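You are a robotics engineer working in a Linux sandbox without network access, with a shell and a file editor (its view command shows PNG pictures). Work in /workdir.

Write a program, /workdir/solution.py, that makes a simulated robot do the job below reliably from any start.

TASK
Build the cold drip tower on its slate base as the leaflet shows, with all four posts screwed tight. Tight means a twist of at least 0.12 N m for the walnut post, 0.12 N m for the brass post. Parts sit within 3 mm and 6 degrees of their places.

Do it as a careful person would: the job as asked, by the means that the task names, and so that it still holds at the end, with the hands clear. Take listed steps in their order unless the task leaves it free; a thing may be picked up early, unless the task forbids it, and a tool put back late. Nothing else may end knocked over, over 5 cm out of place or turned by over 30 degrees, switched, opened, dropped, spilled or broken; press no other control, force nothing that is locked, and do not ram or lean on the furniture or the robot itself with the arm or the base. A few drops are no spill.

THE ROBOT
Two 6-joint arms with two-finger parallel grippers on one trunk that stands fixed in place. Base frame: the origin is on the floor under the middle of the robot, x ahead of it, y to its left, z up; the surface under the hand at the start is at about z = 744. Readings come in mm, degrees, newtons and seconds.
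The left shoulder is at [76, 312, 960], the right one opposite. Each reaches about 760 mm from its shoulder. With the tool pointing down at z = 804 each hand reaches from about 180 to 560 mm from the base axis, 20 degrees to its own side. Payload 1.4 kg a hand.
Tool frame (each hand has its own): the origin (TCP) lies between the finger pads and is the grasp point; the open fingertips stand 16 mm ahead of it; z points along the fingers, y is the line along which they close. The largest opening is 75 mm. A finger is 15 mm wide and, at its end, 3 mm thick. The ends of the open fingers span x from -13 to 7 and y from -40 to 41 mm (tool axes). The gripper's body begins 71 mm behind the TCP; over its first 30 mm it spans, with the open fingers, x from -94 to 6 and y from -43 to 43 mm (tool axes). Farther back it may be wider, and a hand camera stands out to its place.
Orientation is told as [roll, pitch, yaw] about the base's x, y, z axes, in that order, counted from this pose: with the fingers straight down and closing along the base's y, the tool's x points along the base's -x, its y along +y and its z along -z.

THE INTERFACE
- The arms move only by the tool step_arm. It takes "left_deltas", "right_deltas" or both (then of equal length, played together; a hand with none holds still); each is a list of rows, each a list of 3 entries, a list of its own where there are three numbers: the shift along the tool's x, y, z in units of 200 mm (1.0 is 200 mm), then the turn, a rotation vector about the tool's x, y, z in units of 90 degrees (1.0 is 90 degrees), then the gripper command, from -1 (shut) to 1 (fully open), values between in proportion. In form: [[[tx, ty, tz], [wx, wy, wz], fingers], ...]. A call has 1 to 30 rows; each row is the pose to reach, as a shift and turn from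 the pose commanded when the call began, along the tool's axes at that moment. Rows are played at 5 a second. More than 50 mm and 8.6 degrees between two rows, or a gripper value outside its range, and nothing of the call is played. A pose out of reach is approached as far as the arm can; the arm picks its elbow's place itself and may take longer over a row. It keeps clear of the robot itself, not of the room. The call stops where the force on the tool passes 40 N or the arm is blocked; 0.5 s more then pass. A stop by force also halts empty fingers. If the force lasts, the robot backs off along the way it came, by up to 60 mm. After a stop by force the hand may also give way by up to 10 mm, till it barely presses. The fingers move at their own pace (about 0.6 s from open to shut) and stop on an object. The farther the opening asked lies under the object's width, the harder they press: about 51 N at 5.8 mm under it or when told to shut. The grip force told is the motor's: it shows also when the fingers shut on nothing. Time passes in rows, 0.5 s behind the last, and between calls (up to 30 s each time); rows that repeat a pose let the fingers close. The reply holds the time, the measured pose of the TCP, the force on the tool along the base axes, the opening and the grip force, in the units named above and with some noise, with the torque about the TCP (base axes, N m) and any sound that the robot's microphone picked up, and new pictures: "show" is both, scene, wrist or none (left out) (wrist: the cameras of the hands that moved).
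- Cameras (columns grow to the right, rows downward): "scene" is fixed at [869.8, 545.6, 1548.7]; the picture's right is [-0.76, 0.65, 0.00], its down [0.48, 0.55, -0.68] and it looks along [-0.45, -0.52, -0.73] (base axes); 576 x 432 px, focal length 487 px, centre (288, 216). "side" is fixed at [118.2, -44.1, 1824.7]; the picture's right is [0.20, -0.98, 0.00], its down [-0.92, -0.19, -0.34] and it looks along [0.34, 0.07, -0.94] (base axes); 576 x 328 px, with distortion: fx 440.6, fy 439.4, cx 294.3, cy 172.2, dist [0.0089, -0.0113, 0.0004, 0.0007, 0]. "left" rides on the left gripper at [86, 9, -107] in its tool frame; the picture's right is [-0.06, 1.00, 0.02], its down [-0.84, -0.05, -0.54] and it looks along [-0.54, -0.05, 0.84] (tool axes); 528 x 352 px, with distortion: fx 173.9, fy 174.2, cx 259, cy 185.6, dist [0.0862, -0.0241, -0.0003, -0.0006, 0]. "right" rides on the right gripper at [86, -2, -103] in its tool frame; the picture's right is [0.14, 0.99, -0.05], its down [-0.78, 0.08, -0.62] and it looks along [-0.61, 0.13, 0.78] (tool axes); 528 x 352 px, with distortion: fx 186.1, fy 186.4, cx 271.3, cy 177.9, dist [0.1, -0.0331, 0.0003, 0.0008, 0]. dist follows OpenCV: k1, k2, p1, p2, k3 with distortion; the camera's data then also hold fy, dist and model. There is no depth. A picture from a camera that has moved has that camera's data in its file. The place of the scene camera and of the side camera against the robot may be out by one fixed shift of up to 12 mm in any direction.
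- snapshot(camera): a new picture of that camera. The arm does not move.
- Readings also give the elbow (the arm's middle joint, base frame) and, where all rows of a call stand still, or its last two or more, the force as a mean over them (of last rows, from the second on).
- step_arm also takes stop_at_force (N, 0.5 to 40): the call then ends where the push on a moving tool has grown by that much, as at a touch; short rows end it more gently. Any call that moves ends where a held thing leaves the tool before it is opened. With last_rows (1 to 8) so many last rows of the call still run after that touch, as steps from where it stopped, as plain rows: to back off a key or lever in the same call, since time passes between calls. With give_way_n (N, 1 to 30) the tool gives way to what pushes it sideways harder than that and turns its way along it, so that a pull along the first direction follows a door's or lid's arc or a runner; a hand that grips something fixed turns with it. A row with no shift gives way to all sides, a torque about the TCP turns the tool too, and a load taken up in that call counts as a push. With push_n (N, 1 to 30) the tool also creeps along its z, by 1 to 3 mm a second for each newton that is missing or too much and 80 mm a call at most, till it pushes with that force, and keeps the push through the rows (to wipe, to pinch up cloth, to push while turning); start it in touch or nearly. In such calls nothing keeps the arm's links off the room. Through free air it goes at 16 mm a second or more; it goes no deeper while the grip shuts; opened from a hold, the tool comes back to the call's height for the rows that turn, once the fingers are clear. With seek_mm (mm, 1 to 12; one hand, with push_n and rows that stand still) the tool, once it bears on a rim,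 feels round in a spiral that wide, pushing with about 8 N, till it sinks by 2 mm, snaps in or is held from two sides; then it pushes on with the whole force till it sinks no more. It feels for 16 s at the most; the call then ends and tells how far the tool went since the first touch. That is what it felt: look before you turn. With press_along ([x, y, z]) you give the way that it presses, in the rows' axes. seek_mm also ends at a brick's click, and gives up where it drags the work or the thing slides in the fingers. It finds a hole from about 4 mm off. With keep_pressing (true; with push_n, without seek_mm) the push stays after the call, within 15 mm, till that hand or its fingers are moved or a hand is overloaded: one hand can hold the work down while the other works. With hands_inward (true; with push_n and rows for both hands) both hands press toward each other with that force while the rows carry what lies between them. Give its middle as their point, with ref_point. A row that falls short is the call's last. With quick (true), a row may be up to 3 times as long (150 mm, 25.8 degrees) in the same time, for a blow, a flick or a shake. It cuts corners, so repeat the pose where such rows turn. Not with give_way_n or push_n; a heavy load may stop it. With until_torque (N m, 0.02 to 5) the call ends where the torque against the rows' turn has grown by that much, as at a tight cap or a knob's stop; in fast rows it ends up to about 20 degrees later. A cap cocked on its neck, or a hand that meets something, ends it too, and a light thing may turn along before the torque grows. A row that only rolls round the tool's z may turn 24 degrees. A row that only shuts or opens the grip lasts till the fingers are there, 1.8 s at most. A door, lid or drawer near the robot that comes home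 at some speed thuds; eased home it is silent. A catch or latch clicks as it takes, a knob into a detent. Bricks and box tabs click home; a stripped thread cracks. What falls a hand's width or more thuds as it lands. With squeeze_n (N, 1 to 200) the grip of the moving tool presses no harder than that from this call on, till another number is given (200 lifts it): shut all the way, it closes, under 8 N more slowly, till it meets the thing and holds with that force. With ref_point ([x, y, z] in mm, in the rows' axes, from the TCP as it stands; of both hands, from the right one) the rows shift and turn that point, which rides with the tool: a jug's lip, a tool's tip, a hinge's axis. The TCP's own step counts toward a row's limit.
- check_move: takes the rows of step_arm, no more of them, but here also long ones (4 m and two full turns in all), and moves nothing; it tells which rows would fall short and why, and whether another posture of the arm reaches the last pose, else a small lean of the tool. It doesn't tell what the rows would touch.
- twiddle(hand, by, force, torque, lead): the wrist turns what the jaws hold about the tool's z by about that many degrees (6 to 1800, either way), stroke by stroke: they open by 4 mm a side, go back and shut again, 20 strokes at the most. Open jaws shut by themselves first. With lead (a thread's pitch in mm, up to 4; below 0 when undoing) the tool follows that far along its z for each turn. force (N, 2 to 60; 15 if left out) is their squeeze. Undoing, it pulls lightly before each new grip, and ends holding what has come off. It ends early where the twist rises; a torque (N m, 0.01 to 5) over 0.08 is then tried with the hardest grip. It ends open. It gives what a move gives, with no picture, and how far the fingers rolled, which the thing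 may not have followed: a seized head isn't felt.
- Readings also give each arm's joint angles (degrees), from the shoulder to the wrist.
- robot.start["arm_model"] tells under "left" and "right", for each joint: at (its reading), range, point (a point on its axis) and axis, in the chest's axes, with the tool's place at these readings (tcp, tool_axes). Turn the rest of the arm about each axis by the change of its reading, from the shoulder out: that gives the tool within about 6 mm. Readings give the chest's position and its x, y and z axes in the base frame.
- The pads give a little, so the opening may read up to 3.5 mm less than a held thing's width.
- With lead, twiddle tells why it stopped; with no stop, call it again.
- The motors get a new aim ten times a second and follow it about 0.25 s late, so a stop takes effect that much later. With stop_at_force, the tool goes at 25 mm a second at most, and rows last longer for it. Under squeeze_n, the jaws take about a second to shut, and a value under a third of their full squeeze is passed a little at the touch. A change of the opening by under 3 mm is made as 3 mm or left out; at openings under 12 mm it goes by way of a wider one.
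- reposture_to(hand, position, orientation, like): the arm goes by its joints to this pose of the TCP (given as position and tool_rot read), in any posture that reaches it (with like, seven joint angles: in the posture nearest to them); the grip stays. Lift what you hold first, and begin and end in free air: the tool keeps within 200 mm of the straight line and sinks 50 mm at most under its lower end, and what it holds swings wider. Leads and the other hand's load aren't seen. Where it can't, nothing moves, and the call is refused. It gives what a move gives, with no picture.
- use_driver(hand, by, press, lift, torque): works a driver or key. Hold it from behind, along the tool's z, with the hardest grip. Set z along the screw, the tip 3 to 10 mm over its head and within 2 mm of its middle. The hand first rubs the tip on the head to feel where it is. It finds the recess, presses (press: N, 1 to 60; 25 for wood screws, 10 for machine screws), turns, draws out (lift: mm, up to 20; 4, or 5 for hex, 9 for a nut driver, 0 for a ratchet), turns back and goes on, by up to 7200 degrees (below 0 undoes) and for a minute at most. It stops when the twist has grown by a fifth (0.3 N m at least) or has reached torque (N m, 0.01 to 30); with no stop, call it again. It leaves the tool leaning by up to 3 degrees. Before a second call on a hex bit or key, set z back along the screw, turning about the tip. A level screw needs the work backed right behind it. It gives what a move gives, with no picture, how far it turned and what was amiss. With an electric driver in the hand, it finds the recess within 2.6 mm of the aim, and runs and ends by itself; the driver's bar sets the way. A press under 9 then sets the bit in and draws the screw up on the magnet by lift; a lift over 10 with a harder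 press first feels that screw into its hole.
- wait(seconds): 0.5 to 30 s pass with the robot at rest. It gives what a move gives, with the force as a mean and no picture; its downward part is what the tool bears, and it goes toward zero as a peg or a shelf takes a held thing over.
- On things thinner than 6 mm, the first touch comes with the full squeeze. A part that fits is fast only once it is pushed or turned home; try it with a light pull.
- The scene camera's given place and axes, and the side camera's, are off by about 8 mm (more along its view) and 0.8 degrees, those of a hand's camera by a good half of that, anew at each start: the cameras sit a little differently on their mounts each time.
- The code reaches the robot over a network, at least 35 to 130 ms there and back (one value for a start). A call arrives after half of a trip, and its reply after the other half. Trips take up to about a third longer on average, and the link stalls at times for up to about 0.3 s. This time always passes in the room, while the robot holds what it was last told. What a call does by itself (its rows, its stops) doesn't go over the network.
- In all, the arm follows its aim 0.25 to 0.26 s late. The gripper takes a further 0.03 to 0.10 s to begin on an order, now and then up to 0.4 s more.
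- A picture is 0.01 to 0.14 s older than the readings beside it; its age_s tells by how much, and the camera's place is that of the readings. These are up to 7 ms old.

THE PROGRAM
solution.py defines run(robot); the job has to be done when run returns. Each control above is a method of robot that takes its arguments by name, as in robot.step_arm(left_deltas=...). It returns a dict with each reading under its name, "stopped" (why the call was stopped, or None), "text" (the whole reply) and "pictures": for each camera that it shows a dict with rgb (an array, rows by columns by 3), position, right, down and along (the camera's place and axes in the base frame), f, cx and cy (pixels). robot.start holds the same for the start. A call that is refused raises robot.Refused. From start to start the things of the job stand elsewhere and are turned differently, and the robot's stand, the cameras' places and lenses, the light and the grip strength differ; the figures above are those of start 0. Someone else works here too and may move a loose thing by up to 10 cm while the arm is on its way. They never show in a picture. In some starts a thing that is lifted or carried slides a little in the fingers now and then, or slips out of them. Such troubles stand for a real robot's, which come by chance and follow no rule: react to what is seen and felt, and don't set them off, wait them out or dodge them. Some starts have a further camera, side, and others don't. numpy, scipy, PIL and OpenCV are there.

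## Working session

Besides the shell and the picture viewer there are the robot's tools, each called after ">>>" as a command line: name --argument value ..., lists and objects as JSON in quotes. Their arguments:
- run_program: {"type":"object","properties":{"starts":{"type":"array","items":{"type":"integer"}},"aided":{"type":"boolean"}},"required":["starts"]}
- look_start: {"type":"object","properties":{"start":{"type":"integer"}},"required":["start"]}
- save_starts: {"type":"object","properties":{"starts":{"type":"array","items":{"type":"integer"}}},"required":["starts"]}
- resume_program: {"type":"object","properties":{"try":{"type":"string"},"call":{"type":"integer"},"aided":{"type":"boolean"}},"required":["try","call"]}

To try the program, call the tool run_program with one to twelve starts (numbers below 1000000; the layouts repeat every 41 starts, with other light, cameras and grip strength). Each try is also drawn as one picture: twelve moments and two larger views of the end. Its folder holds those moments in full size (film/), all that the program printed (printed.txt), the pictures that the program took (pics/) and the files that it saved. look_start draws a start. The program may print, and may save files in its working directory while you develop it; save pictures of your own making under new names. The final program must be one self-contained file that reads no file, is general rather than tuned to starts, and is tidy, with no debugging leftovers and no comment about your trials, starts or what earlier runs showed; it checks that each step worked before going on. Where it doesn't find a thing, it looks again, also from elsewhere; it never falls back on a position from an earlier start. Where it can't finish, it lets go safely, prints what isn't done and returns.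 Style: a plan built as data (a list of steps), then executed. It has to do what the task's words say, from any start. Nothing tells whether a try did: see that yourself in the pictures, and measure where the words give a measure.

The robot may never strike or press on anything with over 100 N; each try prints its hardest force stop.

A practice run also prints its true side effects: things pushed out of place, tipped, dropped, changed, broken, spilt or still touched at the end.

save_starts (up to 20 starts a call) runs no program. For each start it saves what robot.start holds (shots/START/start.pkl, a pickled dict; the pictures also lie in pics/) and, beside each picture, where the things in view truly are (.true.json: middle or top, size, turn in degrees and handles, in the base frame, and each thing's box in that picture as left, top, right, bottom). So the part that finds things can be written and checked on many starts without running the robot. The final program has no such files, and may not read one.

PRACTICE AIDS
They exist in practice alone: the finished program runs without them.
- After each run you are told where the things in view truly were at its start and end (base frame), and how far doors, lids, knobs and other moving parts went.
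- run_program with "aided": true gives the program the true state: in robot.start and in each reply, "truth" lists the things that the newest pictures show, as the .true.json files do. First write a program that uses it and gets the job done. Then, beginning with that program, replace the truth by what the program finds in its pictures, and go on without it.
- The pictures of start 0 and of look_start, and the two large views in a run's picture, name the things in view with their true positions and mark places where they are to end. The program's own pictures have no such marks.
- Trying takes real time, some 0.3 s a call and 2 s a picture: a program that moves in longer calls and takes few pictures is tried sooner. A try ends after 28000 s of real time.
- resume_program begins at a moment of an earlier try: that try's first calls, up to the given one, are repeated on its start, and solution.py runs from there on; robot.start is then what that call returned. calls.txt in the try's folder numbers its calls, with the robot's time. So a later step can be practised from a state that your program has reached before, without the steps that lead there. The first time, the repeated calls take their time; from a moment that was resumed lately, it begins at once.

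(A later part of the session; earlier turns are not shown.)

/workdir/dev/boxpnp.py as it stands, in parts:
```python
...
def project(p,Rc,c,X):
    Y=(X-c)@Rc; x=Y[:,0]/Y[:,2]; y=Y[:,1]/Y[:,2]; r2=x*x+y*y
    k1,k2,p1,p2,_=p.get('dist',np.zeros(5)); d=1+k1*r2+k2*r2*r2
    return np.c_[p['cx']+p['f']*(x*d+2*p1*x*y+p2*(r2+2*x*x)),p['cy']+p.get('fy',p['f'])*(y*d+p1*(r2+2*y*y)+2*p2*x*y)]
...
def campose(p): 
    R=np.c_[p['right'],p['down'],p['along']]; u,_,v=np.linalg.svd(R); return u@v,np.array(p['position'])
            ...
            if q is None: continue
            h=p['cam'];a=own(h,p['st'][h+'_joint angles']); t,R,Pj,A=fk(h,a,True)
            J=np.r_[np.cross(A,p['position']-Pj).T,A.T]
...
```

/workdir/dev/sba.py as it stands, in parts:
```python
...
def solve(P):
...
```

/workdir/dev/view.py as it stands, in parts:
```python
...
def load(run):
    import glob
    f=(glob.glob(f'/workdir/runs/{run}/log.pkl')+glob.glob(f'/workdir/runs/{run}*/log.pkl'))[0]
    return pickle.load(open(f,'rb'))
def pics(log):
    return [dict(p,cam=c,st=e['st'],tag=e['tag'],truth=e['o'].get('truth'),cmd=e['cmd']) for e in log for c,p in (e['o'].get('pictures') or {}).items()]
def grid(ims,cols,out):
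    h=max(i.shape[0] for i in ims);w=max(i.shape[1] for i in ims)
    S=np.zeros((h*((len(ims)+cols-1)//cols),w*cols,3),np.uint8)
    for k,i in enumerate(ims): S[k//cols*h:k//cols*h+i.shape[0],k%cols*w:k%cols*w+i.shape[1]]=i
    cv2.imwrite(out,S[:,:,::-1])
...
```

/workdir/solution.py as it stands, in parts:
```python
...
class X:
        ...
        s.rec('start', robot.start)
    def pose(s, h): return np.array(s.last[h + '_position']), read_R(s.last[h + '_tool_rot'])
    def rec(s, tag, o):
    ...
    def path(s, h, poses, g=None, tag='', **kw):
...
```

View /workdir/tmp/b.png

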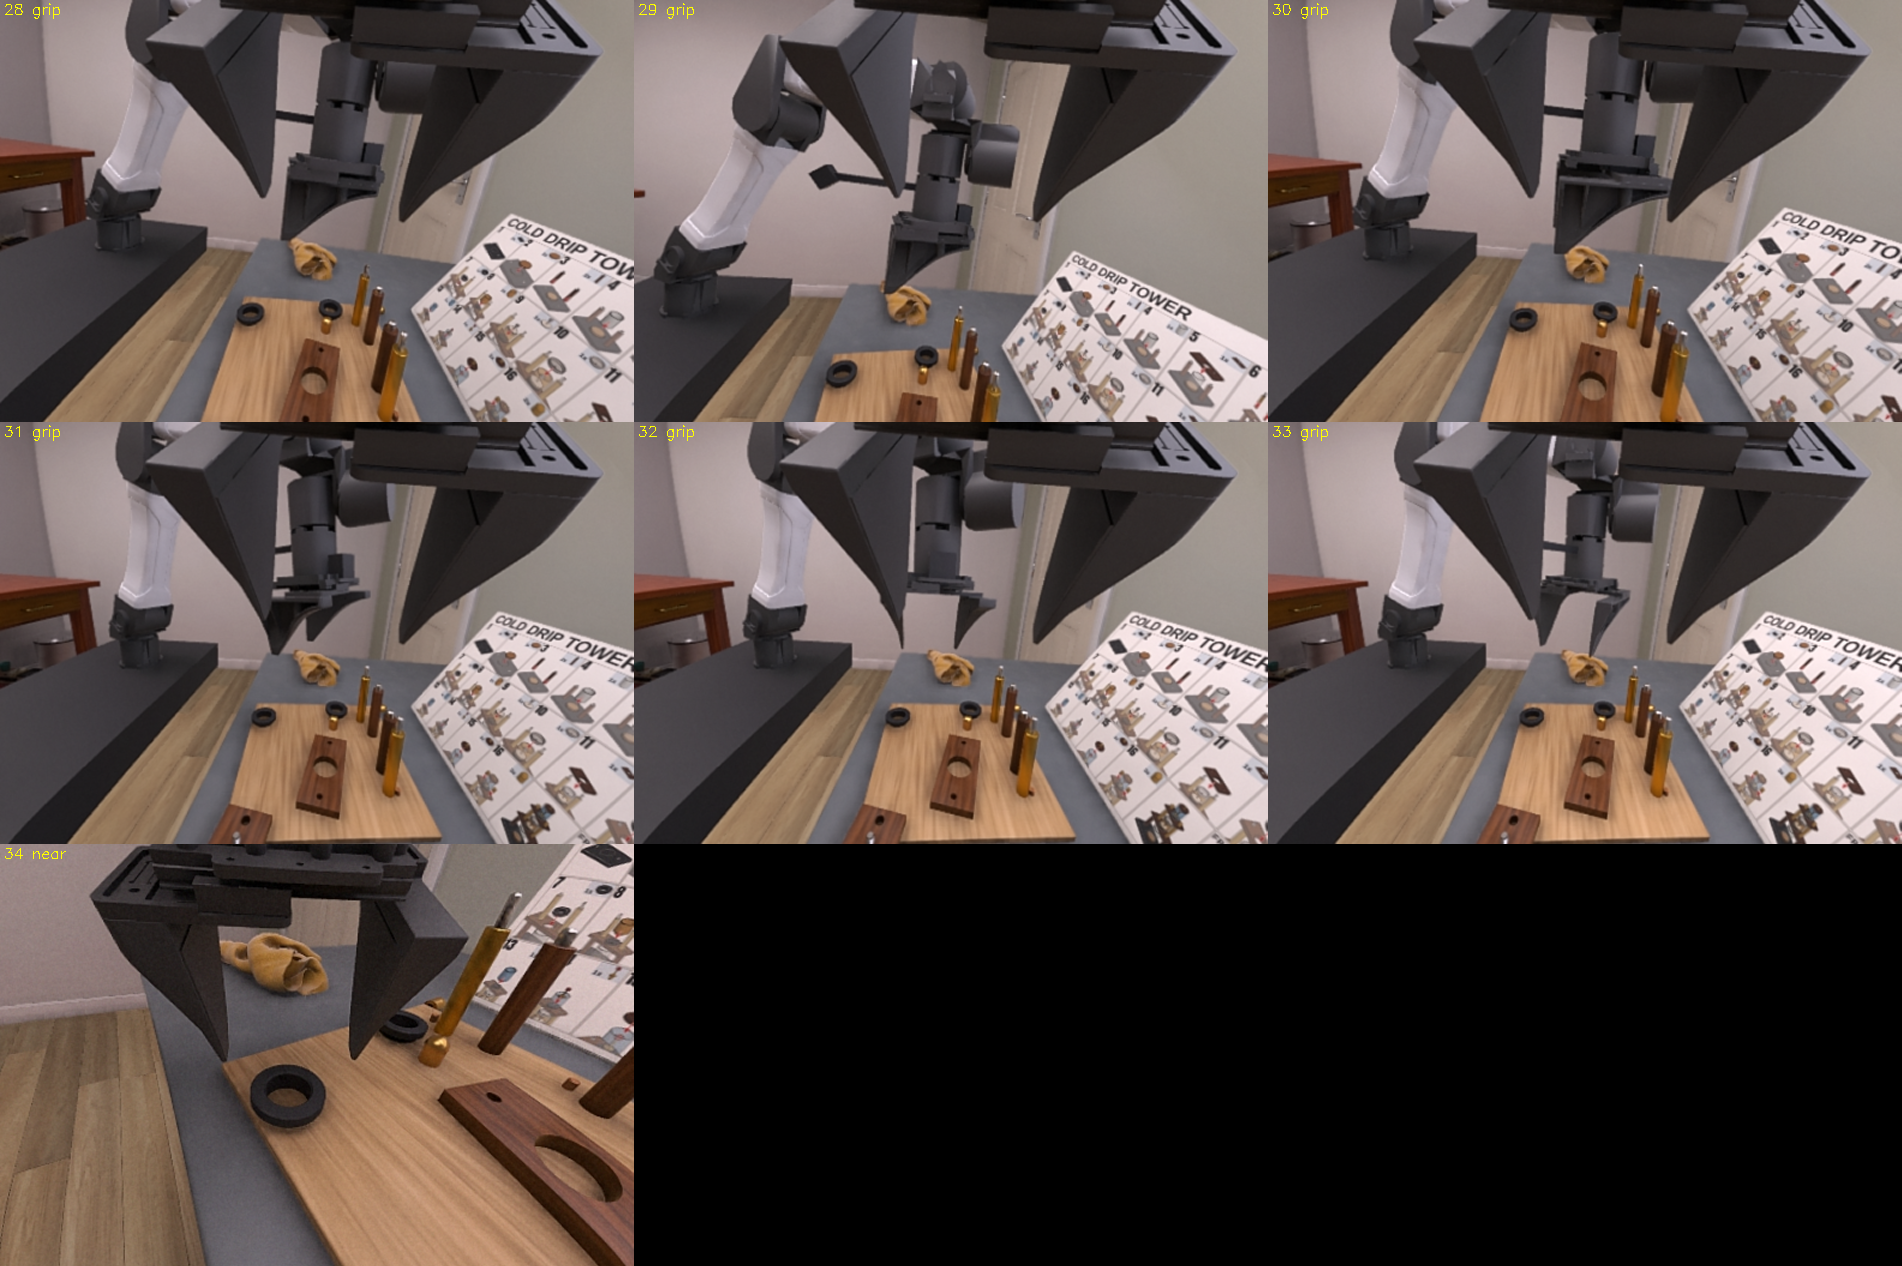

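View /workdir/tmp/a.png

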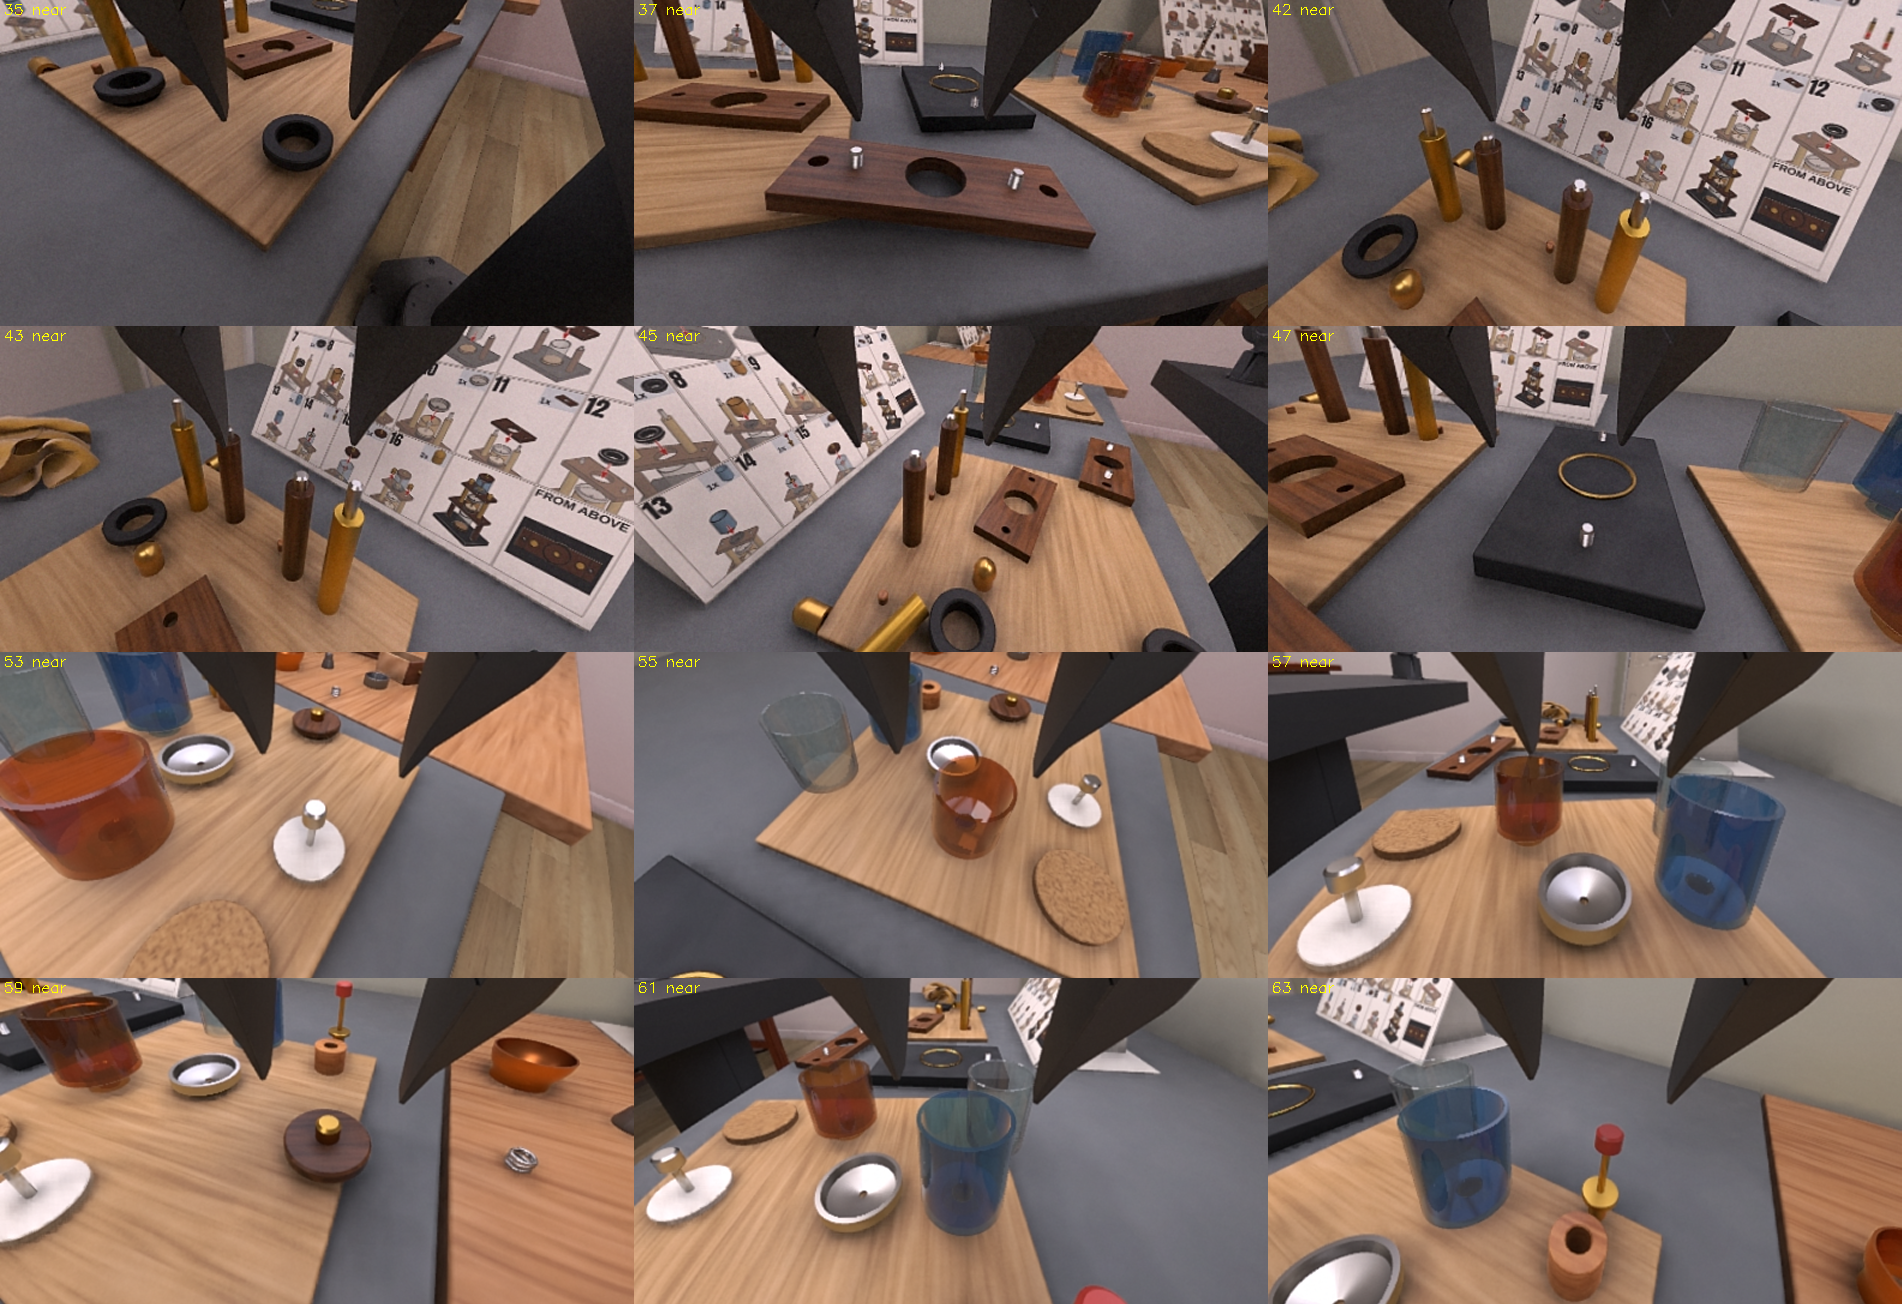

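```bash
mkdir -p /workdir/src && cd /workdir
cat > dev/build.py <<'E'
import sys,glob
s='\n\n'.join(open(f).read().rstrip('\n')+'\n' for f in sorted(glob.glob('/workdir/src/*.py')))
open('/workdir/dev/sol.py','w').write(s)
open('/workdir/solution.py','w').write(s+''.join('\n\n'+open(f).read() for f in sys.argv[1:]))
E
cat > src/a_geometry.py <<'E'
"""Builds the cold drip tower on its slate base.

The hand cameras calibrate the arms and locate the parts by fitting shape models
to edges. PLAN lists the leaflet's steps; each is carried out and then checked.
Lengths are in mm, angles in degrees, poses are 4 x 4 matrices in the base frame.
"""
from dataclasses import dataclass
from itertools import combinations, product

import cv2
import numpy as np
from scipy.spatial.transform import Rotation

# ---------------------------------------------------------------- geometry

RAD = np.pi / 180
EX, EY, EZ = np.eye(3)


class Failed(Exception):
    """An action did not have the result it was meant to have."""


def norm(v):
    return np.sqrt(np.sum(np.square(v), axis=-1))


def unit(v):
    return v / np.maximum(norm(v), 1e-12)[..., None]


def shift(offset):
    offset = np.asarray(offset, float)
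    pose = np.tile(np.eye(4), offset.shape[:-1] + (1, 1))
    pose[..., :3, 3] = offset
    return pose


def turn(axis, angle=1.0):
    vector = np.asarray(angle, float)[..., None] * axis * RAD
    pose = shift(np.zeros_like(vector))
    matrix = Rotation.from_rotvec(vector.reshape(-1, 3)).as_matrix()
    pose[..., :3, :3] = matrix.reshape(vector.shape + (3,))
    return pose


def inverse(pose):
    return np.linalg.inv(pose)


def rotated(pose, vectors):
    return np.asarray(vectors, float) @ np.swapaxes(pose[..., :3, :3], -1, -2)


def placed(pose, points):
    origin = pose[..., :3, 3]
    return rotated(pose, points) + (origin if np.ndim(points) == 1 else origin[..., None, :])


def raised(pose, height):
    return shift(np.multiply.outer(height, EZ)) @ pose


def twisted(pose, twist):
    """The pose shifted by twist[:3] and turned about its origin by twist[3:]."""
    result = turn(twist[..., 3:]) @ pose
    result[..., :3, 3] = pose[..., :3, 3] + twist[..., :3]
    return result


def twist_between(start, end):
    angle = Rotation.from_matrix(end[:3, :3] @ start[:3, :3].T).as_rotvec() / RAD
    return np.r_[end[:3, 3] - start[:3, 3], angle]


def twist_transfer(source, target):
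    """Matrix that restates a twist about one point as a twist about another."""
    matrix = np.eye(6)
    matrix[:3, 3:] = np.cross(np.eye(3), target - source).T * RAD
    return matrix


def lean(pose):
    return np.arccos(np.clip(pose[..., 2, 2], -1, 1)) / RAD


def heading(vector):
    return np.arctan2(vector[..., 1], vector[..., 0]) / RAD


def aligned(pose, direction):
    """The pose turned by the least angle that points its z along the direction."""
    axis = np.cross(pose[:3, 2], direction)
    angle = np.arctan2(norm(axis), pose[:3, 2] @ direction) / RAD
    return twisted(pose, np.r_[0, 0, 0, unit(axis) * angle])


# -------------------------------------------------------------- kinematics

SIDE = {"left": 1, "right": -1}
OTHER = {"left": "right", "right": "left"}
JOINT_AXES = np.array([EZ, EY, EY, EY, EZ, EX])
LINKS = np.array([(0, 0, 0), (20, 0, 0), (0, 0, 264), (245, 0, 60), (74, 0, 0), (0, 0, 0)])
FLANGE = shift((166.25, 0, -44)) @ turn(EY, 90)
JOINT_LOW = np.array([-140, -88, -74, -88, -88, -118])
JOINT_HIGH = np.array([140, 118, 85, 88, 88, 118])
FULL_OPENING = 75.0
LINK_MASSES = [(1, 1.3, (0, 0, 132)), (2, 1.0, (122, 0, 45)), (3, 0.45, (60, 0, 45)),
               (4, 0.4, (20, 0, 0)), (5, 0.7, (75, 0, -5))]


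def shoulder(hand):
    return np.array([60.0, 300.0 * SIDE[hand], 960.0])


def link_frames(hand, joints):
    """Frames of the six links and of the tool."""
    frames = [shift(shoulder(hand))]
    for k in range(6):
        frames.append(frames[-1] @ shift(LINKS[k]) @ turn(JOINT_AXES[k], joints[..., k]))
    return np.stack(frames[1:] + [frames[-1] @ FLANGE], axis=-3)


def forward(hand, joints):
    return link_frames(hand, joints)[..., 6, :, :]


def backward(hand, pose):
    """Joint angles for a tool pose; beyond reach the elbow ends outside its range."""
    wrist = pose @ inverse(FLANGE)
    centre = wrist[..., :3, 3] - shoulder(hand)
    swing = heading(centre)
    m = turn(EZ, -swing) @ wrist
    pitch = np.arctan2(-m[..., 2, 0], m[..., 0, 0])
    x = norm(centre[..., :2]) - LINKS[1, 0] - LINKS[4, 0] * np.cos(pitch)
    z = centre[..., 2] + LINKS[4, 0] * np.sin(pitch)
    upper, lower = norm(LINKS[2]), norm(LINKS[3])
    bend = np.arccos(np.clip((x * x + z * z - upper ** 2 - lower ** 2) / (2 * upper * lower), -1, 1))
    lift = np.arctan2(x, z) - np.arctan2(lower * np.sin(bend), upper + lower * np.cos(bend))
    elbow = bend - np.arctan2(LINKS[3, 0], LINKS[3, 2])
    return np.stack([swing * RAD, lift, elbow, pitch - lift - elbow,
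                     np.arcsin(np.clip(m[..., 1, 0], -1, 1)),
                     np.arctan2(-m[..., 1, 2], m[..., 1, 1])], axis=-1) / RAD


def joint_room(joints):
    return np.minimum(joints - JOINT_LOW, JOINT_HIGH - joints).min(axis=-1)


def jacobian(hand, joints):
    """Twist of the tool for one degree at each joint."""
    frames = link_frames(hand, joints)
    axes = np.einsum("kij,kj->ki", frames[:6, :3, :3], JOINT_AXES)
    return np.r_[np.cross(axes, frames[6, :3, 3] - frames[:6, :3, 3]).T * RAD, axes.T]


def gravity_torques(hand, joints):
    frames = link_frames(hand, joints)
    levers = np.cross(np.einsum("kij,kj->ki", frames[:6, :3, :3], JOINT_AXES), EZ)
    torques = np.zeros(6)
    for link, mass, centre in LINK_MASSES:
        moments = np.sum((placed(frames[link], centre) - frames[:6, :3, 3]) * levers, axis=1)
        torques[:link + 1] += 0.00981 * mass * moments[:link + 1]
    return torques


def read_pose(hand, reply):
    roll, pitch, yaw = reply[hand + "_tool_rot"]
    attitude = turn(EZ, yaw) @ turn(EY, pitch) @ turn(EX, roll) @ turn(EY, 180)
    return shift(reply[hand + "_position"]) @ attitude


def read_joints(hand, reply):
    """The joint readings, sharpened by the finer reading of the tool's pose."""
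    told, side = reply[hand + "_joint angles"], SIDE[hand]
    joints = np.array([-side * told[0], told[1], told[3] - 90, told[4],
                       side * (told[5] - 90), -side * told[6]])
    weights = np.repeat([0.3, 1.0], 3)
    slope = jacobian(hand, joints) * weights[:, None]
    miss = twist_between(forward(hand, joints), read_pose(hand, reply)) * weights
    return joints + np.linalg.solve(slope.T @ slope + np.eye(6), slope.T @ miss)
E
cat > dev/rect.py <<'E'
import sys; sys.path.insert(0,'/workdir/dev')
from sol import *; from view import *
from boxpnp import project,campose
P=pics(load('009'))
ims=[]
for k,y,off in((29,0,(0,0)),(30,-40,(0,0))):
    p=P[k]; T=read_pose('left',p['st']); s=2.6
    X,Z=np.meshgrid(np.arange(150,-170,-1/s),np.arange(-290,40,1/s))
    u=project(p,*campose(p),placed(T,np.c_[X.ravel(),0*X.ravel()+y,Z.ravel()])).astype(np.float32).reshape(X.shape+(2,))
    im=cv2.remap(p['rgb'],u[...,0]-.5,u[...,1]-.5,cv2.INTER_CUBIC); im=(255*(im/255)**.6).astype(np.uint8)
    for x in range(-160,141,20):
        for z in range(-280,40,20): cv2.circle(im,(int((150-x)*s),int((z+290)*s)),2 if x%100 or z%100 else 4,(255,0,0) if x==0 or z==0 else (0,255,0),-1)
    ims.append(im)
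grid(ims,2,'tmp/a.png')
def crop(k,x,y,w=70,h=90,s=5): 
    im=P[k]['rgb'][::-1,::-1][y:y+h,x:x+w]; return (255*(cv2.resize(np.ascontiguousarray(im),None,fx=s,fy=s,interpolation=cv2.INTER_CUBIC)/255)**.7).astype(np.uint8)
grid([crop(42,235,215,95,95),crop(63,240,190,95,95),crop(35,205,165,95,95),crop(45,115,255,95,95),crop(37,355,105,95,95),crop(59,225,170,95,95),crop(57,160,235,95,95),crop(47,225,170,95,95)],4,'tmp/b.png')
E
python3 dev/build.py && python3 dev/rect.py
```

```text
(no output)
```

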